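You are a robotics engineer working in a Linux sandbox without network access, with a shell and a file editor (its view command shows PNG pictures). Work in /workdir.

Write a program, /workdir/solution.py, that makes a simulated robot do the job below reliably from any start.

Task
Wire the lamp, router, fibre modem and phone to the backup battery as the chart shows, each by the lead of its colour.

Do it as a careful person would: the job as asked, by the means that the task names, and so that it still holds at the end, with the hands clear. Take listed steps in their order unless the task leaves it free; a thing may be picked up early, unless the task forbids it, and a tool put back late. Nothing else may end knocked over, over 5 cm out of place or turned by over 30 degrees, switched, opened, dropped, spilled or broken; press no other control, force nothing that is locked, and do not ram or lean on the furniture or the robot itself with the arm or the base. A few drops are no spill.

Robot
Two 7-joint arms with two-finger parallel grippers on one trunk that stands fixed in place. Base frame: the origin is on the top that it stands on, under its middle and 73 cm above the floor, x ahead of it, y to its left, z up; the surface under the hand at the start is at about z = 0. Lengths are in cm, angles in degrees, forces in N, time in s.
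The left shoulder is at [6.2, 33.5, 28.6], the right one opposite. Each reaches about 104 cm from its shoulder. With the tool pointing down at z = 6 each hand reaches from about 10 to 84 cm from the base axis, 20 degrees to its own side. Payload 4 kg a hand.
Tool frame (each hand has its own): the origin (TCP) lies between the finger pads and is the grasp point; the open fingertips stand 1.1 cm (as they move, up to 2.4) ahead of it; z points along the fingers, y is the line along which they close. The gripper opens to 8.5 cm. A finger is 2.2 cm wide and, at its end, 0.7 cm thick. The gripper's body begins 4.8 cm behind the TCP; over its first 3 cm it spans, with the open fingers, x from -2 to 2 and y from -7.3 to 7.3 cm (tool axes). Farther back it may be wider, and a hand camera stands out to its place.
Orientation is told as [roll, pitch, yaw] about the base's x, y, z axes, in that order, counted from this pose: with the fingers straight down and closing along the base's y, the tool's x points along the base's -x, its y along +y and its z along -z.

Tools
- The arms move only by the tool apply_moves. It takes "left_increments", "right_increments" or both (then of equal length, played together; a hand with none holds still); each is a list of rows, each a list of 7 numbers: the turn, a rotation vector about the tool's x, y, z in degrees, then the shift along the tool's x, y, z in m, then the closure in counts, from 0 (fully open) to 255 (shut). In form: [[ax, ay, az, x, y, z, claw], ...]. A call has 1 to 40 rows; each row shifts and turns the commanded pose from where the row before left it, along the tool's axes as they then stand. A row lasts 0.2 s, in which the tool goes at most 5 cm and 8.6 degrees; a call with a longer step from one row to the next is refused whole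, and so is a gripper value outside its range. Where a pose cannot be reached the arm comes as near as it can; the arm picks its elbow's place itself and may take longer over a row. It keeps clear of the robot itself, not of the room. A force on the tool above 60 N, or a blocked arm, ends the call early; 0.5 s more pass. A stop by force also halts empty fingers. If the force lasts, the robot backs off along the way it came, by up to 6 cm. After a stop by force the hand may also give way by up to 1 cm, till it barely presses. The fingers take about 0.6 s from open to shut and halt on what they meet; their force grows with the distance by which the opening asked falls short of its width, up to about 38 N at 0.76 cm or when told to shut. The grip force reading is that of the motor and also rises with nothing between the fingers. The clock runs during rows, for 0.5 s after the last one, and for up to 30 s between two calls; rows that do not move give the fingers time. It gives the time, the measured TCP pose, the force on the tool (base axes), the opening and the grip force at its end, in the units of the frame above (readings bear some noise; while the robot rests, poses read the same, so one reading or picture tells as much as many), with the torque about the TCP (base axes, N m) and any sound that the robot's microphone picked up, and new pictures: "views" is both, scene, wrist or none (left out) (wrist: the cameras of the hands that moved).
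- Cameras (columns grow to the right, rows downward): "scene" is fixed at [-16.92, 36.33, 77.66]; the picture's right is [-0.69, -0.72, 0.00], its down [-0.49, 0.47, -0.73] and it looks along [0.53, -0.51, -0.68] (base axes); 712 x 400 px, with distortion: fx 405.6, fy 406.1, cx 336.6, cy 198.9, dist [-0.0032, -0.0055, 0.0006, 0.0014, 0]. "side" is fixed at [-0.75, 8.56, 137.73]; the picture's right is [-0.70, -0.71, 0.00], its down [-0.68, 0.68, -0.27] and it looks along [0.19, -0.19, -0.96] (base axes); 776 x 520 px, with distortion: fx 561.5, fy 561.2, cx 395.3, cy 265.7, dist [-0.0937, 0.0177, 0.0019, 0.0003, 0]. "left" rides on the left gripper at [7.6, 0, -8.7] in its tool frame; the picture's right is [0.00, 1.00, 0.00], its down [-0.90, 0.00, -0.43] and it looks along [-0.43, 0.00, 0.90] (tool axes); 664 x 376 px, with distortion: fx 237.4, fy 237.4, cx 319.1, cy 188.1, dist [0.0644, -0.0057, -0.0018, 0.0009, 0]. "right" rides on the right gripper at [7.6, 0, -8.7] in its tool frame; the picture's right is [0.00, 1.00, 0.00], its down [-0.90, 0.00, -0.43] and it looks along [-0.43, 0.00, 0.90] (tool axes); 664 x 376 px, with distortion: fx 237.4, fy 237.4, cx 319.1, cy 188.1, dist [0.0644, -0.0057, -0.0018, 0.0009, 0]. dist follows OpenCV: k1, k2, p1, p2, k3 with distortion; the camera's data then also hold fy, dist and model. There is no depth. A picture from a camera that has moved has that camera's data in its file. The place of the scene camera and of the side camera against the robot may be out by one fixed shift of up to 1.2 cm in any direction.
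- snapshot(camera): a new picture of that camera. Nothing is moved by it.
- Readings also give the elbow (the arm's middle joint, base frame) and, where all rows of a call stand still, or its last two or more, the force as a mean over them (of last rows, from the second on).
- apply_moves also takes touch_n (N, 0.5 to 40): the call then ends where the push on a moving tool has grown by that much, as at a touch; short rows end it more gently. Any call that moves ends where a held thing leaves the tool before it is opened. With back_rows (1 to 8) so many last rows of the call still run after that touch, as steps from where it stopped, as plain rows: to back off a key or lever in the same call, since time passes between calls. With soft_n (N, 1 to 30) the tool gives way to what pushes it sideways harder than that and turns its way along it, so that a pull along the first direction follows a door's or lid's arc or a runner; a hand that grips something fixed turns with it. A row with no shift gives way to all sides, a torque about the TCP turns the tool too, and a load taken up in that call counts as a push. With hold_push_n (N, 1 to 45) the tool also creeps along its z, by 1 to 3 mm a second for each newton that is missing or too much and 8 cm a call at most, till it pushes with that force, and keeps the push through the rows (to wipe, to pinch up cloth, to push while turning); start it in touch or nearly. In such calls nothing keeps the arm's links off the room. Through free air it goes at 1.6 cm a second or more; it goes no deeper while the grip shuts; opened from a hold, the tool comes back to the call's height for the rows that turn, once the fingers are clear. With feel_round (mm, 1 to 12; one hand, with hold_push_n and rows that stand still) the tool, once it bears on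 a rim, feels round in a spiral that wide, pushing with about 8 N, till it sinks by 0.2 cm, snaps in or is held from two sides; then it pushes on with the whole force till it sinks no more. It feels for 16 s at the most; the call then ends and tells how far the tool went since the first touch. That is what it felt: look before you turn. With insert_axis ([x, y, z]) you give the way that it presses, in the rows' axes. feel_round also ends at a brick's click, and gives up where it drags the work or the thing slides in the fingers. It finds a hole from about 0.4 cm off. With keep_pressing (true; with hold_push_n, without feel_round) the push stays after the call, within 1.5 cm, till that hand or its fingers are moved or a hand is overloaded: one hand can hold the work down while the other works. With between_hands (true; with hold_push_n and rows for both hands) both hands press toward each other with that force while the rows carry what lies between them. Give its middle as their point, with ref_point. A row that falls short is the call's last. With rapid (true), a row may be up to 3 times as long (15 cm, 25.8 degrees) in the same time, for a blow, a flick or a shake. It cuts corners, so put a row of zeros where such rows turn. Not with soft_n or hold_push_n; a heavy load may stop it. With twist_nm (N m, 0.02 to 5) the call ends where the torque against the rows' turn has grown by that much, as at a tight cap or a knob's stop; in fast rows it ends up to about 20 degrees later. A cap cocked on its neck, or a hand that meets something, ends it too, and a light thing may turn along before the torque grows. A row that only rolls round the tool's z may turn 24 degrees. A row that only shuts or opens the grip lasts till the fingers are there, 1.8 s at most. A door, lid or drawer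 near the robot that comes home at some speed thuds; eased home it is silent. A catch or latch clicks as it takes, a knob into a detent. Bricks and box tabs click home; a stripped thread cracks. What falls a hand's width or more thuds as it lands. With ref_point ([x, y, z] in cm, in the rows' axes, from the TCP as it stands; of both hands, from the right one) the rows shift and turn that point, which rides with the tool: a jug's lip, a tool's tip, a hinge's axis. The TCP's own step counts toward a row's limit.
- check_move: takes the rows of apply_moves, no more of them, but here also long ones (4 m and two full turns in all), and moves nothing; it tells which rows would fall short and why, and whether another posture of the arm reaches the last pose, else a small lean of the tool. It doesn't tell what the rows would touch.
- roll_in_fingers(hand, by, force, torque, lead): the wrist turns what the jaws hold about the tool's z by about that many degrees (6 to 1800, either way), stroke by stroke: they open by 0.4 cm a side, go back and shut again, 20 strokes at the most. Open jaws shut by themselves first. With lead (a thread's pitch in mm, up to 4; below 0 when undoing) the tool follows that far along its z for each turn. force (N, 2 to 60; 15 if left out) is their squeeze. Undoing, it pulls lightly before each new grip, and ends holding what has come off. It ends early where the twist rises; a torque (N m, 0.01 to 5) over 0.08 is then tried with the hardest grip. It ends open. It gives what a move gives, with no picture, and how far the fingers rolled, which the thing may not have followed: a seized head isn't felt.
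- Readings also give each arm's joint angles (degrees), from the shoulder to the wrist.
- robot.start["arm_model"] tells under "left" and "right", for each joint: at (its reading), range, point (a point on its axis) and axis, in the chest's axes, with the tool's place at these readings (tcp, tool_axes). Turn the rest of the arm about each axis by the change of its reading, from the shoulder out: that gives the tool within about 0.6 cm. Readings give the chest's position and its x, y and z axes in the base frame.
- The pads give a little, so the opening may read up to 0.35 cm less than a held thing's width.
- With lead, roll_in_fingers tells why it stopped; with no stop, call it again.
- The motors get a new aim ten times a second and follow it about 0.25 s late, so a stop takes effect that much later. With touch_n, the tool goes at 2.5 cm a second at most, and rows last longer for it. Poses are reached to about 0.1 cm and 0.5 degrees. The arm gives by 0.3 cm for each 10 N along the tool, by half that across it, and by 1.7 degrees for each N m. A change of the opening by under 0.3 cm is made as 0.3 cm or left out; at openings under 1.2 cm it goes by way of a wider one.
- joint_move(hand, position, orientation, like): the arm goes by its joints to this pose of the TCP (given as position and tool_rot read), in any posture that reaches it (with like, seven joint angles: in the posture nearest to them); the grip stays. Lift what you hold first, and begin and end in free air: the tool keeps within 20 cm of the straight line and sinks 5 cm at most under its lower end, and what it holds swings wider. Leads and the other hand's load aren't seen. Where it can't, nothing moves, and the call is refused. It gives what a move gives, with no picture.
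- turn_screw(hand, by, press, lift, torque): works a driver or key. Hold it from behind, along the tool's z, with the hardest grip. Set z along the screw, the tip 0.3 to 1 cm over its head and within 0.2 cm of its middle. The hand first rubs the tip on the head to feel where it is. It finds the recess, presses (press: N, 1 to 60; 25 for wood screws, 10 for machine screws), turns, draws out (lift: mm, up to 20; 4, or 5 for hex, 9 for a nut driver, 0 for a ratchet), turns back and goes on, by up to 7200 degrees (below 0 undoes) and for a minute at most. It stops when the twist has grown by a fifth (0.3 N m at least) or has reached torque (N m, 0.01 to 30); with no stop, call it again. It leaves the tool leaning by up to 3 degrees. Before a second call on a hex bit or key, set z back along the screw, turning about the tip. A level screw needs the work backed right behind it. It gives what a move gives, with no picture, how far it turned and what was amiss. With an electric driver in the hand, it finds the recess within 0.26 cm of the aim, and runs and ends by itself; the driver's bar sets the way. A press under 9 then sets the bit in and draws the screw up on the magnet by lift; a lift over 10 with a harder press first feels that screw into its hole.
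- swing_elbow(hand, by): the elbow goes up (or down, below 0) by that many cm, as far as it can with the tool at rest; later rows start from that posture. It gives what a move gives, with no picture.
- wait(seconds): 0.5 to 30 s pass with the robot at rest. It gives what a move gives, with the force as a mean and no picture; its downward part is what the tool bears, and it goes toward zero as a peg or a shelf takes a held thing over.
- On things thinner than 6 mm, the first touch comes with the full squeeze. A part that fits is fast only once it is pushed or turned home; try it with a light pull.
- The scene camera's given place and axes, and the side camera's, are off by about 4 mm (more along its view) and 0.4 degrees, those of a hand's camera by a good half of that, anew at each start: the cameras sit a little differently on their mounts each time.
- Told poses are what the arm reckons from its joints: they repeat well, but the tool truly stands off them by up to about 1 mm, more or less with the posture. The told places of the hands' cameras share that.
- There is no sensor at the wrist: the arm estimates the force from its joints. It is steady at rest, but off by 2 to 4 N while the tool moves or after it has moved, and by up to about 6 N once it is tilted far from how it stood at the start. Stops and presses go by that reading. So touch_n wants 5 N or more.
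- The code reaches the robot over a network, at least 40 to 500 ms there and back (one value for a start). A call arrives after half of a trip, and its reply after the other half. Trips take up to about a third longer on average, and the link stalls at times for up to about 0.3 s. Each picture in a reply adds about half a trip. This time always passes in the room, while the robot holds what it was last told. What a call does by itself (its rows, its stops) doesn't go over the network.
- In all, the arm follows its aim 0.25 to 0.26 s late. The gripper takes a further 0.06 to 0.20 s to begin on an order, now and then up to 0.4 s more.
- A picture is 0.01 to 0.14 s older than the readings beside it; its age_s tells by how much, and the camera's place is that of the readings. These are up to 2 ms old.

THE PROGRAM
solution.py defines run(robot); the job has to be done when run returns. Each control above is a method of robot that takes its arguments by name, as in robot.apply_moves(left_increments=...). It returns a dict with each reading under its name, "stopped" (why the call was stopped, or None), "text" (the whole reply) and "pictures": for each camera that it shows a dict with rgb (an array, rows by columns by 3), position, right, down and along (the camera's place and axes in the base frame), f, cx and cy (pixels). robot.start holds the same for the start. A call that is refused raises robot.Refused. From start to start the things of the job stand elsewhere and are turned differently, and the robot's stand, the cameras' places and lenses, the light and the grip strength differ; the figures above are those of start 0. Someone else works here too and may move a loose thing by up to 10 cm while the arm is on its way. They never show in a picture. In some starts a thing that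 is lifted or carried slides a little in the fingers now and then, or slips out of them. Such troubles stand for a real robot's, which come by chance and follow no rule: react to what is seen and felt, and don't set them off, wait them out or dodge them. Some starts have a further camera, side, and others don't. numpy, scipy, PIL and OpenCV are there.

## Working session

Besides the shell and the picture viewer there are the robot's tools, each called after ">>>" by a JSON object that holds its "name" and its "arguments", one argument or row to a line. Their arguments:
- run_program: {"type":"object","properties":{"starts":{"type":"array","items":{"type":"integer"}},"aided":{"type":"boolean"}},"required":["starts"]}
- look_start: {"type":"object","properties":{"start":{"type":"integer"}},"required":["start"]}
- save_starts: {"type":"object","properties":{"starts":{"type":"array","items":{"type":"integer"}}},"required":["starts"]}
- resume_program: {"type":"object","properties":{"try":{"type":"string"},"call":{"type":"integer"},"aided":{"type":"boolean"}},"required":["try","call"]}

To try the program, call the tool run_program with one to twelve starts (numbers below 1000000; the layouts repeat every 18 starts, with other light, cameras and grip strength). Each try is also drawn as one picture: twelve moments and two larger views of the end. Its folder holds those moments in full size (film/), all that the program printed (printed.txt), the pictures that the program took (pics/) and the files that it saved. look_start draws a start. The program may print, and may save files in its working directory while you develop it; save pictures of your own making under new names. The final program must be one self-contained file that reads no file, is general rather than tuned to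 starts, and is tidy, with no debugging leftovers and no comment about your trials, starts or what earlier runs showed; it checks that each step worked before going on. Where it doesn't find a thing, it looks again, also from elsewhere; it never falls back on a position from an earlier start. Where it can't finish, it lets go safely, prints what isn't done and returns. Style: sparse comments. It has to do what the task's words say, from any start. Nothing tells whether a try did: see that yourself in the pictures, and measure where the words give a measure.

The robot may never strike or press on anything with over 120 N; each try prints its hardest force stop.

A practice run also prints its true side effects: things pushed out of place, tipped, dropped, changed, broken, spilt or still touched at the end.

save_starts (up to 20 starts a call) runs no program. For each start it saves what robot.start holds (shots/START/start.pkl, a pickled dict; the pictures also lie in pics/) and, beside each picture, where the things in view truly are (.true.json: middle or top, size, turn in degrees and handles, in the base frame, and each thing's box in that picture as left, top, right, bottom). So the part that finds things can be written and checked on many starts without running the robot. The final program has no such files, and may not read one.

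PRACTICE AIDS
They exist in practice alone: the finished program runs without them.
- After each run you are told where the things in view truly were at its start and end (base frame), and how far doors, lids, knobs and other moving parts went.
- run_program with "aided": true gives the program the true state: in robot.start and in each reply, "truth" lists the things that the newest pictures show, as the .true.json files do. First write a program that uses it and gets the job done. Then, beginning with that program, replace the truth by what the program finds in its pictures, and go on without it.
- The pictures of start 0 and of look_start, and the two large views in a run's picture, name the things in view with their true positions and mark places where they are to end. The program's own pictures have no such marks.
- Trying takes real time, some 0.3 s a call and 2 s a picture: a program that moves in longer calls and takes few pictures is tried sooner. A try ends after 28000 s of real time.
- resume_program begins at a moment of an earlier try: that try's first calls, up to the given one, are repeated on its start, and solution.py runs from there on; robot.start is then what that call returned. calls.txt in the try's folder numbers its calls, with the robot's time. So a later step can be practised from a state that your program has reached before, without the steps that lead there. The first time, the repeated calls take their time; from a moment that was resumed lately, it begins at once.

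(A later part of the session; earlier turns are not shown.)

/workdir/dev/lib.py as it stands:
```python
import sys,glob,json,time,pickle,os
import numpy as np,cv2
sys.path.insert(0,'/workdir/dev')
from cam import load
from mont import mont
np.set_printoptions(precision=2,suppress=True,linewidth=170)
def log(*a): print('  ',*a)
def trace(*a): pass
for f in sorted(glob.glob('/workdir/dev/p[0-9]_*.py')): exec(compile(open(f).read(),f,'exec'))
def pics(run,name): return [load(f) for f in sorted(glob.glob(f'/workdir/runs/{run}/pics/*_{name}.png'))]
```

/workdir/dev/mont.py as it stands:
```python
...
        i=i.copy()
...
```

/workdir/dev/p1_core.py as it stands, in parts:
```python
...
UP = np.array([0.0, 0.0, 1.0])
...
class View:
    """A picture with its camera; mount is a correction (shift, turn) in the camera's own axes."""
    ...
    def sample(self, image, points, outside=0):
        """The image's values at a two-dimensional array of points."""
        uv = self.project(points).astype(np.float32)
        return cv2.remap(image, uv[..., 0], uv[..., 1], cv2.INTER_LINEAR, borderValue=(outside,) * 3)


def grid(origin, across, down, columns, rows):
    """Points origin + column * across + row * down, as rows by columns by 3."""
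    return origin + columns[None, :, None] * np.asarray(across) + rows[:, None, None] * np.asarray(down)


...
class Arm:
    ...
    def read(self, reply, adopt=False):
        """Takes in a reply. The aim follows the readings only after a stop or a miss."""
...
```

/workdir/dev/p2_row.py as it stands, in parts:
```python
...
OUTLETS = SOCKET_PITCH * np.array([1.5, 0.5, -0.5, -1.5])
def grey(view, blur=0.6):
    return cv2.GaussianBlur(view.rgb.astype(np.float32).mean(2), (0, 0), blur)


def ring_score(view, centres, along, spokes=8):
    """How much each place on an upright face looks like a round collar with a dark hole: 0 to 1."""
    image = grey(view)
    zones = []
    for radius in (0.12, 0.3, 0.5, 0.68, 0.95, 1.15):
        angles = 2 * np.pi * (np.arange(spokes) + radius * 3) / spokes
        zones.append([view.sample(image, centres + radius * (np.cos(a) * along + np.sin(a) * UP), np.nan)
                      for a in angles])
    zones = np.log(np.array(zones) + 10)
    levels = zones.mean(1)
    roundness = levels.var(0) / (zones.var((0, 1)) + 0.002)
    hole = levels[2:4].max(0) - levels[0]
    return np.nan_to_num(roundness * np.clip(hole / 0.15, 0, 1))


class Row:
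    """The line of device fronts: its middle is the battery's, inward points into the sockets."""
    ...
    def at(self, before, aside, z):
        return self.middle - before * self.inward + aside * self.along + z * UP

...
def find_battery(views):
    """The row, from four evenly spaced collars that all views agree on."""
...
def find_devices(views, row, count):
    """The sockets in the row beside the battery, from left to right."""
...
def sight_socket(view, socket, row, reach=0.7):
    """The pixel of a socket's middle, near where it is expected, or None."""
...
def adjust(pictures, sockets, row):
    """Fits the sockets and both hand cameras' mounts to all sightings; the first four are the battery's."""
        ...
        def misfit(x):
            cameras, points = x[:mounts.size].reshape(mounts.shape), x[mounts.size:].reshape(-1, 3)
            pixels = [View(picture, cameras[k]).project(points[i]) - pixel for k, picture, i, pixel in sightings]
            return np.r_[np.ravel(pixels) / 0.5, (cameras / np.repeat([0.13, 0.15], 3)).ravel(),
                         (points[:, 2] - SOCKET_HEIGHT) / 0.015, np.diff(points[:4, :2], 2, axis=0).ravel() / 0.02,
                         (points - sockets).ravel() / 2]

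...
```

View /workdir/view/a.png

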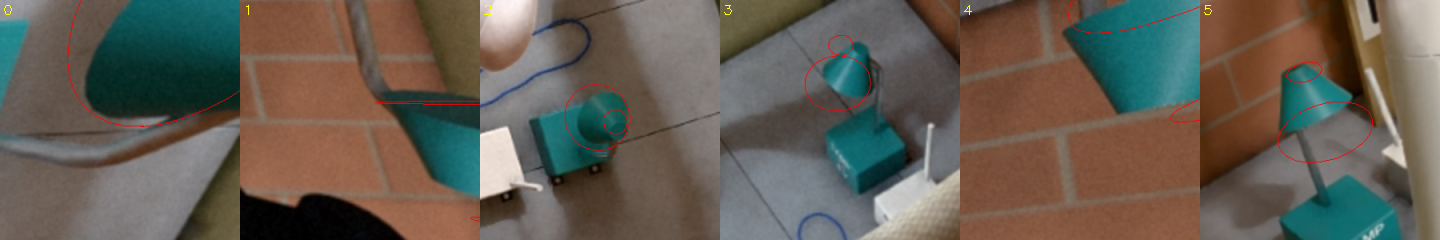

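```bash
cd /workdir; python3 - <<'E'
s=open('dev/p2_row.py').read()
old=s[s.index('    zones = []\n'):s.index('    hole = levels')]
new='''    radii = np.array([0.12, 0.3, 0.5, 0.68, 0.95, 1.15])[:, None]
    angles = 2 * np.pi * (np.arange(spokes) + radii * 3) / spokes
    right, up = radii * np.cos(angles), radii * np.sin(angles)
    zones = np.array([view.sample(image, centres + a * along + b * UP, np.nan) for a, b in zip(right.flat, up.flat)])
    zones = np.log(zones.reshape(right.shape + zones.shape[1:]) + 10)
    for slope in right, up:
        zones -= np.multiply.outer(slope, np.tensordot(slope[-2:], zones[-2:], 2) / (slope[-2:]**2).sum())
    levels = zones.mean(1)
    roundness = levels.var(0) / (zones.var((0, 1)) + 0.001)
'''
s=s.replace(old,new).replace("np.repeat([0.13, 0.15], 3)","[0.13, 0.13, 0.35, 0.15, 0.15, 0.15]")
open('dev/p2_row.py','w').write(s)
E
cat > dev/p3_chart.py <<'E'
COLOURS = ("yellow", "red", "blue", "green")


def tints(rgb):
    """For each lead colour, how much of each pixel it covers: 0 to 1."""
    image = cv2.GaussianBlur(rgb.astype(np.float32), (0, 0), 0.6)
    top, low = image.max(2), image.min(2)
    plain = (top - low < 0.22 * top) & (top > 70) & (top < 245)
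    if plain.mean() > 0.03:
        cast = np.median(image[plain], 0)
        image *= cast.mean() / cast
    r, g, b = image.transpose(2, 0, 1)
    top = image.max(2) + 12
    measures = {"yellow": (np.minimum(r, g) - b - 0.6 * np.abs(g - 0.8 * r), 0.10, 0.52),
                "red": (r - np.maximum(g, b), 0.20, 0.62),
                "blue": (b - np.maximum(r, g), 0.08, 0.42),
                "green": (g - np.maximum(r, b), 0.03, 0.33)}
    return {name: np.clip((excess / top - a) / (z - a), 0, 1) for name, (excess, a, z) in measures.items()}


def chart_lines(flat):
    """The box (left, top, width, height) of each colour's line, where all four lie under each other."""
    found = []
    for tint in tints(flat).values():
        boxes = cv2.connectedComponentsWithStats((tint > 0.7).astype(np.uint8))[2][1:]
        found.append([box[:4] for box in boxes if 70 < box[2] < 300 and box[2] > 3.5 * box[3]])
    for boxes in itertools.product(*found):
        left, top, width, height = np.array(boxes).T
        gaps = np.diff(np.sort(top + height / 2))
        if max(np.ptp(left), np.ptp(left + width)) < 0.15 * width.mean() and gaps.min() > 0.7 * gaps.max():
            return dict(zip(COLOURS, boxes)), gaps.mean()
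    return None, None


def lettering(view, socket, row, above):
    """The word over a socket or the voltage under it, seen square on and cut to its letters."""
    half, heights = (4.1, np.arange(2.95, 1.05, -0.05)) if above else (2.3, np.arange(-1.05, -3.1, -0.05))
    patch = view.sample(grey(view, 0.3), grid(socket, -row.along, UP, np.arange(-half, half, 0.05), heights), np.nan)
    if np.isnan(patch).any():
        return None
    patch = np.log(patch + 10)
    ink = ndimage.gaussian_filter1d(patch.std(0), 2)
    columns = np.flatnonzero(ink > 0.45 * np.percentile(ink, 85))
    patch = patch[:, max(columns[0] - 3, 0):columns[-1] + 4]
    return patch if patch.shape[1] > 35 else None


def likeness(tag, words):
    """The best correlation, light on dark or the reverse, of any view of a word within a tag."""
    best = 0.0
    for word, scale in itertools.product(words, np.arange(0.6, 1.45, 0.04)):
        small = cv2.resize(word, None, fx=scale, fy=scale, interpolation=cv2.INTER_AREA)
        if small.shape[0] <= tag.shape[0] and small.shape[1] <= tag.shape[1]:
            best = max(best, np.abs(cv2.matchTemplate(tag, small, cv2.TM_CCOEFF_NORMED)).max())
    return best


def read_chart(view, row, sockets, views):
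    """For each colour its outlet and its device's socket, by matching the chart's tags to the printed labels."""
    flat = view.sample(view.rgb, grid(row.at(-20, 0, 0), -row.along, UP, np.arange(-45, 45, 0.1), np.arange(60, 0, -0.1)))
    lines, pitch = chart_lines(flat)
    if lines is None:
        return None
    flat = np.log(flat.astype(np.float32).mean(2) + 10)
    volts, names = [], []
    for socket in sockets:
        near = sorted(views, key=lambda other: np.linalg.norm(other.position - socket))
        near = list(itertools.islice((other for other in near if sight_socket(other, socket, row, 0.3) is not None), 3))
        for words, above in (volts, False), (names, True):
            words.append([word for other in near if (word := lettering(other, socket, row, above)) is not None])
    by_volts, by_name = [], []
    for left, top, width, height in lines.values():
        band = flat[int(top + height / 2 - 0.5 * pitch):int(top + height / 2 + 0.5 * pitch)]
        tags = [cv2.resize(band[:, max(int(a), 0):int(b)], None, fx=60 / pitch, fy=60 / pitch)
                for a, b in ((left - 0.75 * width, left), (left + width, left + 1.95 * width))]
        by_volts.append([likeness(tags[0], words) for words in volts])
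        by_name.append([likeness(tags[1], words) for words in names[4:]])
    by_volts, by_name = np.array(by_volts), np.array(by_name)
    outlets = linear_sum_assignment(-by_volts[:, :4])[1]
    devices = linear_sum_assignment(-by_name - by_volts[:, 4:])[1]
    log('chart', np.c_[by_volts, by_name].round(2), outlets, devices)  # DEV
    if min(by_volts[range(4), outlets].min(), by_name[range(4), devices].min()) < 0.5:
        return None
    return {colour: (int(outlet), 4 + int(device)) for colour, outlet, device in zip(COLOURS, outlets, devices)}


E
python3 - <<'E'
exec(open('dev/lib.py').read())
ims=[]
for s in (0,2,6,9):
    L,R=pics(f'004_start{s}','left')[1:],pics(f'004_start{s}','right')[1:]
    ch=L.pop(0)
    row=find_battery([View(L[0]),View(L[-1])]); print(s,row.middle,row.yaw)
    dev=find_devices([View(p) for p in L+R],row,4)
    m,so,c=adjust({'left':L,'right':R},[row.at(0,a,3.5) for a in OUTLETS]+dev,row)
    row=Row(so[:4].mean(0),0)
    t=time.time(); v=View(ch,m['left'])
    print(read_chart(v,row,so,[View(p,m['left']) for p in L]+[View(p,m['right']) for p in R]),time.time()-t)
    ims.append(v.sample(v.rgb, grid(row.at(-20, 0, 0), -row.along, UP, np.arange(-30, 30, 0.1), np.arange(48, 8, -0.1)))[...,::-1])
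mont(ims,'view/a.png',4,0.6)
E
```

```text
   battery score 0.6327392
0 [ 41.4 -12.6   0. ] 0.0
   device 21.7 0.97
   device -20.9 0.97
   device 37.0 0.86
   device -35.8 0.81
   next best 0.6
   adjust rms 0.14 counts [7 7 7 6 2 5 3 0] mounts [[-0.04, 0.21, 0.28, 0.03, -0.02, -0.17], [0.08, 0.07, 0.14, 0.13, 0.15, 0.03]]
   chart [[0.61 0.83 0.84 0.87 0.79 0.73 0.59 0.   0.92 0.5  0.51 0.  ]
 [0.6  0.88 0.85 0.85 0.8  0.8  0.6  0.   0.54 0.87 0.63 0.  ]
 [0.96 0.9  0.87 0.87 0.85 0.72 0.83 0.   0.49 0.46 0.88 0.  ]
 [0.62 0.85 0.88 0.86 0.8  0.76 0.6  0.   0.62 0.53 0.62 0.  ]] [3 1 0 2] [0 1 2 3]
None 2.281683921813965
   battery score 0.74074346
2 [46.4 -7.8  0. ] -2.0
   device 21.6 0.98
   device -21.3 0.97
   device 37.2 0.92
   device -36.4 0.84
   next best 0.65
   adjust rms 0.265 counts [6 5 6 7 2 2 4 1] mounts [[0.09, 0.05, 0.05, -0.0, -0.09, 0.1], [0.08, -0.09, 0.19, -0.0, -0.37, -0.04]]
   chart [[0.65 0.83 0.84 0.87 0.83 0.74 0.55 0.67 0.89 0.46 0.52 0.61]
 [0.59 0.87 0.84 0.85 0.82 0.8  0.56 0.67 0.58 0.86 0.69 0.61]
 [0.97 0.89 0.87 0.87 0.83 0.78 0.82 0.69 0.52 0.49 0.91 0.55]
 [0.63 0.85 0.87 0.87 0.83 0.76 0.55 0.67 0.62 0.52 0.71 0.78]] [3 1 0 2] [0 1 2 3]
{'yellow': (3, 4), 'red': (1, 5), 'blue': (0, 6), 'green': (2, 7)} 2.338813543319702
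   battery score 0.6171952
6 [ 41.6 -12.8   0. ] 0.0
   device 21.8 0.98
   device -20.6 0.97
   device 37.5 0.91
   device -35.7 0.76
   next best 0.6
   adjust rms 0.185 counts [7 7 7 7 2 5 3 0] mounts [[-0.01, -0.07, 0.29, 0.04, 0.01, 0.13], [-0.09, 0.1, 0.0, 0.2, 0.01, 0.08]]
   chart [[0.56 0.82 0.84 0.89 0.82 0.74 0.56 0.   0.93 0.48 0.53 0.  ]
 [0.56 0.87 0.83 0.82 0.82 0.81 0.6  0.   0.5  0.86 0.61 0.  ]
 [0.96 0.88 0.86 0.84 0.83 0.74 0.83 0.   0.48 0.44 0.86 0.  ]
 [0.57 0.85 0.87 0.87 0.82 0.78 0.57 0.   0.6  0.5  0.63 0.  ]] [3 1 0 2] [0 1 2 3]
None 1.9110689163208008
   battery score 0.7725139
9 [46.  -7.2  0. ] -2.0
   device -21.2 0.98
   device 21.1 0.97
   device 36.1 0.92
   device -36.2 0.74
   next best 0.66
   adjust rms 0.09 counts [5 4 6 6 1 2 4 1] mounts [[-0.02, 0.16, -0.89, 0.1, 0.02, 0.05], [0.03, 0.04, -0.16, 0.02, -0.04, 0.07]]
   chart [[0.59 0.81 0.83 0.88 0.82 0.74 0.58 0.62 0.87 0.46 0.62 0.64]
 [0.62 0.85 0.82 0.83 0.8  0.81 0.59 0.65 0.51 0.87 0.65 0.52]
 [0.96 0.87 0.86 0.85 0.81 0.77 0.79 0.6  0.67 0.47 0.91 0.53]
 [0.61 0.83 0.85 0.86 0.8  0.76 0.6  0.64 0.61 0.58 0.71 0.73]] [3 1 0 2] [0 1 2 3]
{'yellow': (3, 4), 'red': (1, 5), 'blue': (0, 6), 'green': (2, 7)} 2.0778439044952393
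```

View /workdir/view/a.png

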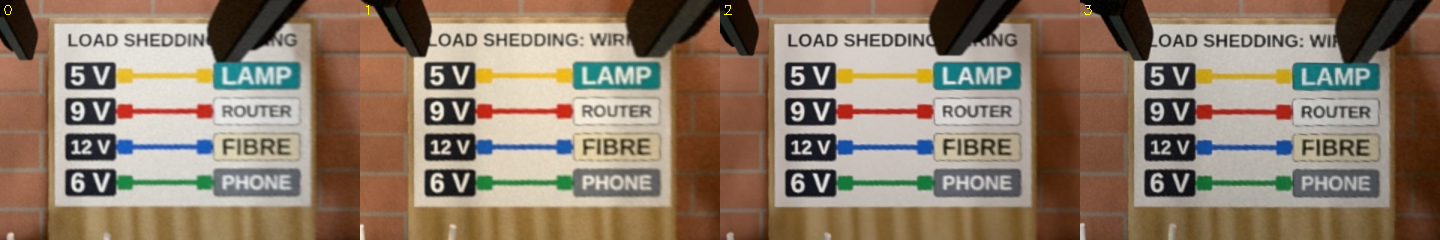

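```bash
cd /workdir; ls -la . dev runs; cat dev/p1_core.py
```

```text
.:
total 48
drwxr-xr-x  8 agent agent  4096 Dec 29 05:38 .
drwxr-xr-x 22 root  root   4096 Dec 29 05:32 ..
drwxr-xr-x  2 agent agent  4096 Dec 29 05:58 dev
drwxr-xr-x  2 agent agent  4096 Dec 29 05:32 pics
drwxr-xr-x  8 agent agent  4096 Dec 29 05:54 runs
drwxr-xr-x 20 agent agent  4096 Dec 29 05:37 shots
-rw-r--r--  1 agent agent 14369 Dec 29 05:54 solution.py
drwxr-xr-x  3 agent agent  4096 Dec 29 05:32 start0
drwxr-xr-x  2 agent agent  4096 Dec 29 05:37 view

dev:
total 68
drwxr-xr-x 2 agent agent  4096 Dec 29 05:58 .
drwxr-xr-x 8 agent agent  4096 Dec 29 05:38 ..
-rw-r--r-- 1 agent agent  1411 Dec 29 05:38 base.py
-rw-r--r-- 1 agent agent  1411 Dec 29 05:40 cam.py
-rw-r--r-- 1 agent agent  1640 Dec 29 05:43 kin.py
-rw-r--r-- 1 agent agent   446 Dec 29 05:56 lib.py
-rw-r--r-- 1 agent agent   794 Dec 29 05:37 mont.py
-rw-r--r-- 1 agent agent 13201 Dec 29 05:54 p1_core.py
-rw-r--r-- 1 agent agent  6023 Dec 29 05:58 p2_row.py
-rw-r--r-- 1 agent agent  4582 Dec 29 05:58 p3_chart.py
-rw-r--r-- 1 agent agent   695 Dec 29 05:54 t_survey.py
-rw-r--r-- 1 agent agent   473 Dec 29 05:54 trace.py

runs:
total 32
drwxr-xr-x 8 agent agent 4096 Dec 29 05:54 .
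drwxr-xr-x 8 agent agent 4096 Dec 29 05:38 ..
drwxr-xr-x 4 agent agent 4096 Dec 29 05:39 002_start0
drwxr-xr-x 4 agent agent 4096 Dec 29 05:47 003_start0
drwxr-xr-x 4 agent agent 4096 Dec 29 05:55 004_start0
drwxr-xr-x 4 agent agent 4096 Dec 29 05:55 004_start2
drwxr-xr-x 4 agent agent 4096 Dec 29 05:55 004_start6
drwxr-xr-x 4 agent agent 4096 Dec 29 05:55 004_start9
"""Wires four devices to the backup battery as the wall chart shows.

Lengths are in cm and angles in degrees. A pose is [x, y, z, roll, pitch, yaw].
"""
import itertools

import cv2
import numpy as np
from scipy import ndimage
from scipy.optimize import least_squares, linear_sum_assignment
from scipy.spatial.transform import Rotation

DOWN = np.diag([-1.0, 1.0, -1.0])
UP = np.array([0.0, 0.0, 1.0])
WRIST = 30.95  # from the wrist's centre to the TCP
HIGH = 31.0  # a TCP this high clears every device


class Setback(Exception):
    """A step did not work out."""


def axes_of(pose):
    return Rotation.from_euler("xyz", np.asarray(pose, float)[..., 3:], degrees=True).as_matrix() @ DOWN


def heading(yaw):
    return np.array([np.cos(np.radians(yaw)), np.sin(np.radians(yaw)), 0.0])


def wrap(angle):
    return (np.asarray(angle) + 180.0) % 360.0 - 180.0


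def unit(v):
    return v / np.linalg.norm(v, axis=-1, keepdims=True)


def shifted(pose, by):
    return np.r_[pose[:3] + by, pose[3:]]


def raised(pose, z):
    return np.r_[pose[:2], z, pose[3:]]


def between(poses, step, turn):
    """The poses after the first, filled in to steps no longer than those given."""
    out = []
    for a, b in zip(poses, poses[1:]):
        n = max(np.linalg.norm((b - a)[:3]) / step, np.linalg.norm((b - a)[3:]) / turn, 1)
        out += list(np.linspace(a, b, int(np.ceil(n)) + 1)[1:])
    return out


class View:
    """A picture with its camera; mount is a correction (shift, turn) in the camera's own axes."""

    def __init__(self, picture, mount=np.zeros(6)):
        self.picture = picture
        self.rgb = np.asarray(picture["rgb"])
        told = np.array([picture["right"], picture["down"], picture["along"]], float)
        self.axes = Rotation.from_rotvec(mount[3:], degrees=True).as_matrix() @ told
        self.position = np.array(picture["position"], float) + mount[:3] @ told
        self.focal = np.array([picture["f"], picture.get("fy", picture["f"])], float)
        self.centre = np.array([picture["cx"], picture["cy"]], float)
        self.dist = np.array(picture.get("dist", np.zeros(5)), float)

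    def project(self, points):
        """Pixels of points; those behind the camera or far to its side fall outside the picture."""
        q = (np.asarray(points, float) - self.position) @ self.axes.T
        depth = np.maximum(q[..., 2], 0.5 * np.hypot(q[..., 0], q[..., 1]) + 1e-6)
        x, y = q[..., 0] / depth, q[..., 1] / depth
        k1, k2, p1, p2, k3 = self.dist
        r = x * x + y * y
        g = 1 + r * (k1 + r * (k2 + r * k3))
        u = x * g + 2 * p1 * x * y + p2 * (r + 2 * x * x)
        v = y * g + p1 * (r + 2 * y * y) + 2 * p2 * x * y
        return np.stack([u, v], -1) * self.focal + self.centre

    def rays(self, pixels):
        matrix = np.array([[self.focal[0], 0, self.centre[0]], [0, self.focal[1], self.centre[1]], [0, 0, 1]])
        flat = cv2.undistortPoints(np.asarray(pixels, float).reshape(-1, 1, 2), matrix, self.dist).reshape(-1, 2)
        return np.c_[flat, np.ones(len(flat))] @ self.axes

    def sample(self, image, points, outside=0):
        """The image's values at a two-dimensional array of points."""
        uv = self.project(points).astype(np.float32)
        return cv2.remap(image, uv[..., 0], uv[..., 1], cv2.INTER_LINEAR, borderValue=(outside,) * 3)


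def grid(origin, across, down, columns, rows):
    """Points origin + column * across + row * down, as rows by columns by 3."""
    return origin + columns[None, :, None] * np.asarray(across) + rows[:, None, None] * np.asarray(down)


class Chain:
    """Kinematics of one arm, for many postures at a time."""

    def __init__(self, start, name):
        model = start["arm_model"][name]
        chest, origin = np.array(start["chest axes"], float), np.array(start["chest position"], float)
        self.at = np.array(model["at"], float)
        self.low, self.high = np.array(model["range"], float).T
        self.points = np.array(model["point"]) @ chest + origin
        self.hinges = unit(np.array(model["axis"]) @ chest)
        self.tcp = np.array(model["tcp"]) @ chest + origin
        self.tool = (np.array(model["tool_axes"]) @ chest).T
        self.shoulder = self.points[1]
        _, tool, points, hinges = self.forward(np.zeros((1, 7)))
        self.upright = tool[0]
        self.sense = np.sign(hinges[0] @ [0, 1, 1])
        self.upper, self.fore = np.diff(points[0, [1, 3, 5], 2])

    def forward(self, q):
        frame, shift = np.tile(np.eye(3), (len(q), 1, 1)), np.zeros((len(q), 3))
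        points, hinges = [], []
        for point, hinge, angle in zip(self.points, self.hinges, np.radians(q - self.at).T):
            points.append(frame @ point + shift)
            hinges.append(frame @ hinge)
            frame = frame @ Rotation.from_rotvec(np.outer(angle, hinge)).as_matrix()
            shift = points[-1] - frame @ point
        return frame @ self.tcp + shift, frame @ self.tool, np.stack(points, 1), np.stack(hinges, 1)

    def span(self, pose):
        return np.linalg.norm(pose[:3] - WRIST * axes_of(pose)[:, 2] - self.shoulder)

    def reaches(self, pose):
        return 26.0 < self.span(pose) < self.upper + self.fore - 1.5

    def postures(self, pose, swivels):
        """Joint angles for a pose, with the elbow swung from the top by each of the swivels."""
        tool = axes_of(pose)
        line = pose[:3] - WRIST * tool[:, 2] - self.shoulder
        span, along = np.linalg.norm(line), unit(line)
        ahead = (self.upper**2 - self.fore**2 + span**2) / (2 * span)
        top = unit(UP - along * along[2])
        out = []
        for swivel in np.radians(swivels):
            side = top * np.cos(swivel) + np.cross(along, top) * np.sin(swivel)
            elbow = ahead * along + np.sqrt(max(self.upper**2 - ahead**2, 1.0)) * side
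            upper, fore = unit(elbow), unit(line - elbow)
            hinge = unit(np.cross(upper, fore))
            a, b, c = Rotation.from_matrix(np.c_[np.cross(hinge, upper), hinge, upper]).as_euler("ZYZ", degrees=True)
            wrist = np.c_[np.cross(hinge, fore), hinge, fore].T @ tool @ self.upright.T
            rest = [np.degrees(np.arccos(upper @ fore)), *Rotation.from_matrix(wrist).as_euler("ZYZ", degrees=True)]
            out += [[a, b, c, *rest], [a + 180, -b, c + 180, *rest]]
        return wrap(np.array(out) * self.sense)

    def towards(self, q, pose):
        """The least change of the joints that brings the tool to a pose nearby."""
        target = axes_of(pose)
        for _ in range(2):
            tcp, tool, points, hinges = self.forward(q)
            error = np.c_[(pose[:3] - tcp) / 30, Rotation.from_matrix(target @ tool.transpose(0, 2, 1)).as_rotvec()]
            rates = np.concatenate([np.cross(hinges, tcp[:, None] - points) / 30, hinges], 2)
            weights = np.linalg.solve(rates.transpose(0, 2, 1) @ rates + 1e-4 * np.eye(6), error[..., None])
            q = q + np.degrees(rates @ weights)[..., 0]
        return q, points

    def ease(self, q, poses):
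        """The least margin of each posture along a path, from joint limits and the room; 1 is ample."""
        worst = np.full(len(q), 1.0)
        side = np.sign(self.shoulder[1])
        for pose in [poses[0]] + between(poses, 5.0, 12.0):
            q, points = self.towards(q, pose)
            limits = np.minimum(q - self.low, self.high - q) / [30, 20, 30, 4, 30, 12, 25]
            elbow = points[:, 3]
            room = np.c_[(np.where(side > 0, 47, 62) - side * elbow[:, 1]) / 5,
                         (np.hypot(elbow[:, 0], elbow[:, 1]) - 13) / 6,
                         (elbow[:, 2] - 28) / 8,
                         (np.abs(q[:, 5]) + 8) / 25]
            worst = np.minimum(worst, np.c_[limits, room].min(1))
        return worst


class Arm:
    def __init__(self, robot, name):
        self.robot, self.name = robot, name
        self.chain = Chain(robot.start, name)
        self.side = 1 if name == "left" else -1
        self.rest = np.array([32.0, 38.0, HIGH] if self.side > 0 else [34.0, -56.0, HIGH])
        self.mount = np.zeros(6)
        self.claw = 0
        self.aim = np.zeros(6)
        self.read(robot.start, True)

    def read(self, reply, adopt=False):
        """Takes in a reply. The aim follows the readings only after a stop or a miss."""
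        self.pose = np.r_[reply[self.name + "_position"], reply[self.name + "_tool_rot"]].astype(float)
        self.pose[5] = self.aim[5] + wrap(self.pose[5] - self.aim[5])
        self.joints = np.array(reply[self.name + "_joint angles"], float)
        self.force = np.array(reply[self.name + "_force"], float)
        self.width = reply[self.name + "_width"]
        self.stopped = reply["stopped"]
        if adopt or self.stopped or self.off(self.aim) > 0.6:
            self.aim = self.pose.copy()

    def off(self, pose):
        return max(np.linalg.norm((self.pose - pose)[:3]), np.linalg.norm(wrap((self.pose - pose)[3:])) / 4)

    def rows(self, poses):
        out = []
        for a, b in zip([self.aim] + poses, poses):
            frame = axes_of(a)
            turn = Rotation.from_matrix(frame.T @ axes_of(b)).as_rotvec(degrees=True)
            out.append([float(v) for v in (*turn, *((b - a)[:3] @ frame / 100), self.claw)])
        return out

    def play(self, poses, **options):
        reply = self.robot.apply_moves(**{self.name + "_increments": self.rows(poses)}, **options)
        self.aim = poses[-1].copy()
        self.read(reply)
        trace(self, 'play', poses[-1], reply, options)  # DEV
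        return reply

    def move(self, *poses, step=4.0, **options):
        """Goes straight from pose to pose, and tells whether it arrived."""
        path = between([self.aim, *poses], step, 7.0)
        for i in range(0, len(path), 40):
            self.play(path[i:i + 40], **options)
            if self.stopped:
                return False
        return self.off(poses[-1]) < 0.6

    def go(self, *poses, **options):
        if not self.move(*poses, **options):
            raise Setback(self.stopped or f"the {self.name} hand fell short")

    def jaws(self, opening):
        self.claw = claw_for(opening)
        self.play([self.aim])

    def look(self):
        return View(self.robot.snapshot(camera=self.name)["pictures"][self.name], self.mount)

    def posture_for(self, poses):
        """The best posture in which to begin a path, and its margin."""
        if not all(self.chain.reaches(pose) for pose in poses):
            return None, -1.0
        swivels = np.arange(-60, 61, 15)
        q = self.chain.postures(poses[0], swivels)
        ease = self.chain.ease(q, poses)
        best = np.argmax(ease - np.abs(q - self.joints).sum(1) / 3000 - np.abs(np.repeat(swivels, 2)) / 400)
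        return q[best], ease[best]

    def staging(self, pose):
        """A high pose, turned like the one given, at which the arm may take a new posture."""
        return np.array([32.0, 6.0 if self.side > 0 else -12.0, HIGH, 0, 0, pose[5]])

    def take_posture(self, pose, like):
        if self.pose[2] < HIGH - 1:
            self.rise()
        try:
            reply = self.robot.joint_move(hand=self.name, position=pose[:3].tolist(),
                                          orientation=wrap(pose[3:]).tolist(), like=like.tolist())
        except self.robot.Refused as refusal:
            raise Setback(str(refusal))
        self.aim = pose.copy()
        self.read(reply)
        trace(self, 'joint', pose, reply, like.round())  # DEV
        if self.off(pose) > 0.6:
            raise Setback(f"the {self.name} arm did not reach its posture")

    def rise(self):
        """Lifts the hand clear of the devices, nearer to its own shoulder where it is far out."""
        low = raised(self.aim, max(self.aim[2], 14.0))
        top = np.r_[min(low[0], 32.0), low[1], HIGH, 0, 0, low[5]]
        while self.chain.span(top) > 68:
            top[1] += self.side * 2.0
        self.move(*([low] if self.chain.reaches(low) else []), top)

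    def prepare(self, poses, least=0.15):
        """Gets the arm ready to follow a path straight from where it then stands; returns the path's yaw turn."""
        turn = np.r_[np.zeros(5), 360 * np.round((self.aim[5] - poses[0][5]) / 360)]
        if self.pose[2] > 11 and self.chain.ease(self.joints[None], [self.aim - turn, *poses])[0] > 0.6:
            self.aim = self.aim - turn
            return
        staging = self.staging(poses[0])
        like, ease = self.posture_for([staging, *poses])
        if ease < least:
            raise Setback(f"the {self.name} arm has no posture for this path")
        self.take_posture(staging, like)

    def park(self):
        if np.linalg.norm(self.pose[:3] - self.rest) < 2:
            return
        options = []
        for yaw in (-90, 0, 60) if self.side < 0 else (60, 100, -30):
            pose = np.r_[self.rest, 0, 0, yaw]
            like, ease = self.posture_for([pose])
            options.append((ease - np.abs(like - self.joints).sum() / 500, pose, like))
        self.take_posture(*max(options, key=lambda option: option[0])[1:])


def claw_for(opening):
    return float(np.clip(255 * (1 - opening / 8.55), 0, 255))
```

```bash
cd /workdir; cat dev/p2_row.py; cat dev/p3_chart.py; cat dev/trace.py dev/t_survey.py dev/lib.py dev/mont.py
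```

```text
SOCKET_HEIGHT = 3.5
SOCKET_PITCH = 5.0  # between the battery's four outlets
OUTLETS = SOCKET_PITCH * np.array([1.5, 0.5, -0.5, -1.5])


def grey(view, blur=0.6):
    return cv2.GaussianBlur(view.rgb.astype(np.float32).mean(2), (0, 0), blur)


def ring_score(view, centres, along, spokes=8):
    """How much each place on an upright face looks like a round collar with a dark hole: 0 to 1."""
    image = grey(view)
    radii = np.array([0.12, 0.3, 0.5, 0.68, 0.95, 1.15])[:, None]
    angles = 2 * np.pi * (np.arange(spokes) + radii * 3) / spokes
    right, up = radii * np.cos(angles), radii * np.sin(angles)
    zones = np.array([view.sample(image, centres + a * along + b * UP, np.nan) for a, b in zip(right.flat, up.flat)])
    zones = np.log(zones.reshape(right.shape + zones.shape[1:]) + 10)
    for slope in right, up:
        zones -= np.multiply.outer(slope, np.tensordot(slope[-2:], zones[-2:], 2) / (slope[-2:]**2).sum())
    levels = zones.mean(1)
    roundness = levels.var(0) / (zones.var((0, 1)) + 0.001)
    hole = levels[2:4].max(0) - levels[0]
    return np.nan_to_num(roundness * np.clip(hole / 0.15, 0, 1))


class Row:
    """The line of device fronts: its middle is the battery's, inward points into the sockets."""

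    def __init__(self, middle, yaw):
        self.middle, self.yaw = np.array([*middle[:2], 0.0]), yaw
        self.inward, self.along = heading(yaw), heading(yaw + 90)

    def at(self, before, aside, z):
        return self.middle - before * self.inward + aside * self.along + z * UP

    def pose(self, before, aside, z, lean, yaw):
        return np.r_[self.at(before, aside, z), 0, -lean, self.yaw + yaw]

    def local(self, points):
        """Distance before the fronts, and to the left of the battery's middle."""
        return -(points - self.middle) @ self.inward, (points - self.middle) @ self.along


def find_battery(views):
    """The row, from four evenly spaced collars that all views agree on."""
    step = 0.2
    xs, ys = np.arange(30, 62, step), np.arange(-45, 30, step)
    centres = grid(SOCKET_HEIGHT * UP, [0, 1, 0], [1, 0, 0], ys, xs)
    scores = [ndimage.maximum_filter(ring_score(view, centres, heading(90)), 3) for view in views]
    score = np.mean(scores, 0)
    best = (0.45, None)
    for yaw in np.arange(-16, 16.1, 1.0):
        comb = np.mean([np.roll(score, -np.round(s * heading(yaw + 90)[:2] / step).astype(int), (0, 1))
                        for s in OUTLETS], 0)
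        i, j = np.unravel_index(comb.argmax(), comb.shape)
        if comb[i, j] > best[0]:
            best = (comb[i, j], Row([xs[i], ys[j]], yaw))
    log('battery score', best[0])  # DEV
    return best[1]


def find_devices(views, row, count):
    """The sockets in the row beside the battery, from left to right."""
    step = 0.12
    centres = grid(row.at(0, 0, SOCKET_HEIGHT), row.along, row.inward, np.arange(-52, 52, step), np.arange(-2.5, 2.5, step))
    scores = np.sort([ndimage.maximum_filter(ring_score(view, centres, row.along), 5) for view in views], 0)
    score = ndimage.gaussian_filter(scores[-3:].mean(0), 1.0)
    aside = row.local(centres)[1]
    score[np.abs(aside) < OUTLETS[0] + 6] = 0
    found = []
    while len(found) < count and score.max() > 0.3:
        peak = np.unravel_index(score.argmax(), score.shape)
        log('device', aside[peak].round(1), score[peak].round(2))  # DEV
        found.append(centres[peak])
        score[np.abs(aside - aside[peak]) < 7] = 0
    log('next best', score.max().round(2))  # DEV
    return sorted(found, key=lambda point: -row.local(point)[1])


def sight_socket(view, socket, row, reach=0.7):
    """The pixel of a socket's middle, near where it is expected, or None."""
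    offsets = np.arange(-reach, reach + 0.01, 0.035)
    centres = grid(socket, row.along, UP, offsets, offsets)
    score = ndimage.gaussian_filter(ring_score(view, centres, row.along, 14), 1.0, mode="nearest")
    peak = np.unravel_index(score.argmax(), score.shape)
    if score[peak] < 0.6 or min(peak) < 2 or max(peak) > len(offsets) - 3:
        return None
    weights = np.clip(score - 0.93 * score[peak], 0, None)
    return view.project(np.tensordot(weights, centres, 2) / weights.sum())


def adjust(pictures, sockets, row):
    """Fits the sockets and both hand cameras' mounts to all sightings; the first four are the battery's."""
    names = list(pictures)
    mounts, sockets = np.zeros((len(names), 6)), np.array(sockets)
    for reach in (0.8, 0.45):
        sightings = []
        for k, name in enumerate(names):
            for picture in pictures[name]:
                view = View(picture, mounts[k])
                for i, socket in enumerate(sockets):
                    ray = socket - view.position
                    if np.linalg.norm(ray) < 36 and unit(ray) @ row.inward > 0.4:
                        pixel = sight_socket(view, socket, row, reach)
                        if pixel is not None:
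                            sightings.append((k, picture, i, pixel))

        def misfit(x):
            cameras, points = x[:mounts.size].reshape(mounts.shape), x[mounts.size:].reshape(-1, 3)
            pixels = [View(picture, cameras[k]).project(points[i]) - pixel for k, picture, i, pixel in sightings]
            return np.r_[np.ravel(pixels) / 0.5, (cameras / [0.13, 0.13, 0.35, 0.15, 0.15, 0.15]).ravel(),
                         (points[:, 2] - SOCKET_HEIGHT) / 0.015, np.diff(points[:4, :2], 2, axis=0).ravel() / 0.02,
                         (points - sockets).ravel() / 2]

        fit = least_squares(misfit, np.r_[mounts.ravel(), sockets.ravel()], loss="soft_l1", f_scale=2.0, max_nfev=15)
        mounts, sockets = fit.x[:mounts.size].reshape(mounts.shape), fit.x[mounts.size:].reshape(-1, 3)
    counts = np.bincount([sighting[2] for sighting in sightings], minlength=len(sockets))
    log('adjust rms', np.sqrt(np.mean(fit.fun[:2 * len(sightings)]**2)).round(2) * 0.5, 'counts', counts, 'mounts', mounts.round(2).tolist())  # DEV
    return dict(zip(names, mounts)), sockets, counts


COLOURS = ("yellow", "red", "blue", "green")


def tints(rgb):
    """For each lead colour, how much of each pixel it covers: 0 to 1."""
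    image = cv2.GaussianBlur(rgb.astype(np.float32), (0, 0), 0.6)
    top, low = image.max(2), image.min(2)
    plain = (top - low < 0.22 * top) & (top > 70) & (top < 245)
    if plain.mean() > 0.03:
        cast = np.median(image[plain], 0)
        image *= cast.mean() / cast
    r, g, b = image.transpose(2, 0, 1)
    top = image.max(2) + 12
    measures = {"yellow": (np.minimum(r, g) - b - 0.6 * np.abs(g - 0.8 * r), 0.10, 0.52),
                "red": (r - np.maximum(g, b), 0.20, 0.62),
                "blue": (b - np.maximum(r, g), 0.08, 0.42),
                "green": (g - np.maximum(r, b), 0.03, 0.33)}
    return {name: np.clip((excess / top - a) / (z - a), 0, 1) for name, (excess, a, z) in measures.items()}


def chart_lines(flat):
    """The box (left, top, width, height) of each colour's line, where all four lie under each other."""
    found = []
    for tint in tints(flat).values():
        boxes = cv2.connectedComponentsWithStats((tint > 0.7).astype(np.uint8))[2][1:]
        found.append([box[:4] for box in boxes if 70 < box[2] < 300 and box[2] > 3.5 * box[3]])
    for boxes in itertools.product(*found):
        left, top, width, height = np.array(boxes).T
        gaps = np.diff(np.sort(top + height / 2))
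        if max(np.ptp(left), np.ptp(left + width)) < 0.15 * width.mean() and gaps.min() > 0.7 * gaps.max():
            return dict(zip(COLOURS, boxes)), gaps.mean()
    return None, None


def lettering(view, socket, row, above):
    """The word over a socket or the voltage under it, seen square on and cut to its letters."""
    half, heights = (4.1, np.arange(2.95, 1.05, -0.05)) if above else (2.3, np.arange(-1.05, -3.1, -0.05))
    patch = view.sample(grey(view, 0.3), grid(socket, -row.along, UP, np.arange(-half, half, 0.05), heights), np.nan)
    if np.isnan(patch).any():
        return None
    patch = np.log(patch + 10)
    ink = ndimage.gaussian_filter1d(patch.std(0), 2)
    columns = np.flatnonzero(ink > 0.45 * np.percentile(ink, 85))
    patch = patch[:, max(columns[0] - 3, 0):columns[-1] + 4]
    return patch if patch.shape[1] > 35 else None


def likeness(tag, words):
    """The best correlation, light on dark or the reverse, of any view of a word within a tag."""
    best = 0.0
    for word, scale in itertools.product(words, np.arange(0.6, 1.45, 0.04)):
        small = cv2.resize(word, None, fx=scale, fy=scale, interpolation=cv2.INTER_AREA)
        if small.shape[0] <= tag.shape[0] and small.shape[1] <= tag.shape[1]:
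            best = max(best, np.abs(cv2.matchTemplate(tag, small, cv2.TM_CCOEFF_NORMED)).max())
    return best


def read_chart(view, row, sockets, views):
    """For each colour its outlet and its device's socket, by matching the chart's tags to the printed labels."""
    flat = view.sample(view.rgb, grid(row.at(-20, 0, 0), -row.along, UP, np.arange(-45, 45, 0.1), np.arange(60, 0, -0.1)))
    lines, pitch = chart_lines(flat)
    if lines is None:
        return None
    flat = np.log(flat.astype(np.float32).mean(2) + 10)
    volts, names = [], []
    for socket in sockets:
        near = sorted(views, key=lambda other: np.linalg.norm(other.position - socket))
        near = list(itertools.islice((other for other in near if sight_socket(other, socket, row, 0.3) is not None), 3))
        for words, above in (volts, False), (names, True):
            words.append([word for other in near if (word := lettering(other, socket, row, above)) is not None])
    by_volts, by_name = [], []
    for left, top, width, height in lines.values():
        band = flat[int(top + height / 2 - 0.5 * pitch):int(top + height / 2 + 0.5 * pitch)]
        tags = [cv2.resize(band[:, max(int(a), 0):int(b)], None, fx=60 / pitch, fy=60 / pitch)
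                for a, b in ((left - 0.75 * width, left), (left + width, left + 1.95 * width))]
        by_volts.append([likeness(tags[0], words) for words in volts])
        by_name.append([likeness(tags[1], words) for words in names[4:]])
    by_volts, by_name = np.array(by_volts), np.array(by_name)
    outlets = linear_sum_assignment(-by_volts[:, :4])[1]
    devices = linear_sum_assignment(-by_name - by_volts[:, 4:])[1]
    log('chart', np.c_[by_volts, by_name].round(2), outlets, devices)  # DEV
    if min(by_volts[range(4), outlets].min(), by_name[range(4), devices].min()) < 0.5:
        return None
    return {colour: (int(outlet), 4 + int(device)) for colour, outlet, device in zip(COLOURS, outlets, devices)}


import pickle
def trace(arm, kind, pose, reply, extra):
    f = lambda v, n=1: ' '.join(f'{x:.{n}f}' for x in v)
    more = [l for l in reply['text'].split('\n') if l and not l.startswith(('left', 'right', 'chest', 't:'))]
    print(f"   t{reply['t']:.0f} {arm.name[0]} {kind} [{f(pose[:3],2)}|{f(pose[3:],0)}] err [{f((arm.pose-pose)[:3],2)}|{f(wrap(arm.pose-pose)[3:])}] F [{f(arm.force)}] w{arm.width} q[{f(arm.joints,0)}] {extra if len(extra) else ''} {more or ''}")


def run(robot):
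    L, R = Arm(robot, 'left'), Arm(robot, 'right')
    R.park(); L.park()
    f, y = 44, -9
    P = lambda *a: np.array(a, float)
    for arm, poses in ((L, [P(36,8,40,0,-55,-20), P(30,2,22,0,-20,0), P(f-8,y+2,13,0,-20,-25), P(f-8,y+2,13,0,-20,35), P(f-5,y+26,15,0,-12,25), P(f-8,y+20,20,0,0,-10), P(30,4,30,0,15,0)]),
                       (R, [P(30,-12,22,0,-20,-10), P(f-8,y-2,13,0,-20,5), P(f-8,y-4,13,0,-20,-45), P(f-5,y-22,15,0,-12,-35), P(f-10,y-16,20,0,0,-20), P(30,-16,30,0,15,-20)])):
        for i, p in enumerate(poses):
            try:
                arm.prepare([p]); arm.go(p); arm.look()
            except Setback as e: print('SETBACK', e)
        arm.park()
import sys,glob,json,time,pickle,os
import numpy as np,cv2
sys.path.insert(0,'/workdir/dev')
from cam import load
from mont import mont
np.set_printoptions(precision=2,suppress=True,linewidth=170)
def log(*a): print('  ',*a)
def trace(*a): pass
for f in sorted(glob.glob('/workdir/dev/p[0-9]_*.py')): exec(compile(open(f).read(),f,'exec'))
def pics(run,name): return [load(f) for f in sorted(glob.glob(f'/workdir/runs/{run}/pics/*_{name}.png'))]
import sys,cv2,numpy as np
def mont(files,out,cols=3,scale=1.0,labels=None):
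    ims=[cv2.imread(f) if isinstance(f,str) else f for f in files]
    ims=[cv2.resize(i,None,fx=scale,fy=scale,interpolation=cv2.INTER_CUBIC if scale>1 else cv2.INTER_AREA) for i in ims]
    H=max(i.shape[0] for i in ims);W=max(i.shape[1] for i in ims)
    rows=(len(ims)+cols-1)//cols
    M=np.zeros((rows*H,cols*W,3),np.uint8)
    for k,i in enumerate(ims):
        i=i.copy()
        l=labels[k] if labels else (files[k] if isinstance(files[k],str) else str(k))
        cv2.putText(i,l[-40:],(3,14),0,0.45,(0,255,255),1)
        M[k//cols*H:k//cols*H+i.shape[0],k%cols*W:k%cols*W+i.shape[1]]=i
    cv2.imwrite(out,M)
if __name__=='__main__':
    mont(sys.argv[4:],sys.argv[1],int(sys.argv[2]),float(sys.argv[3]))
```

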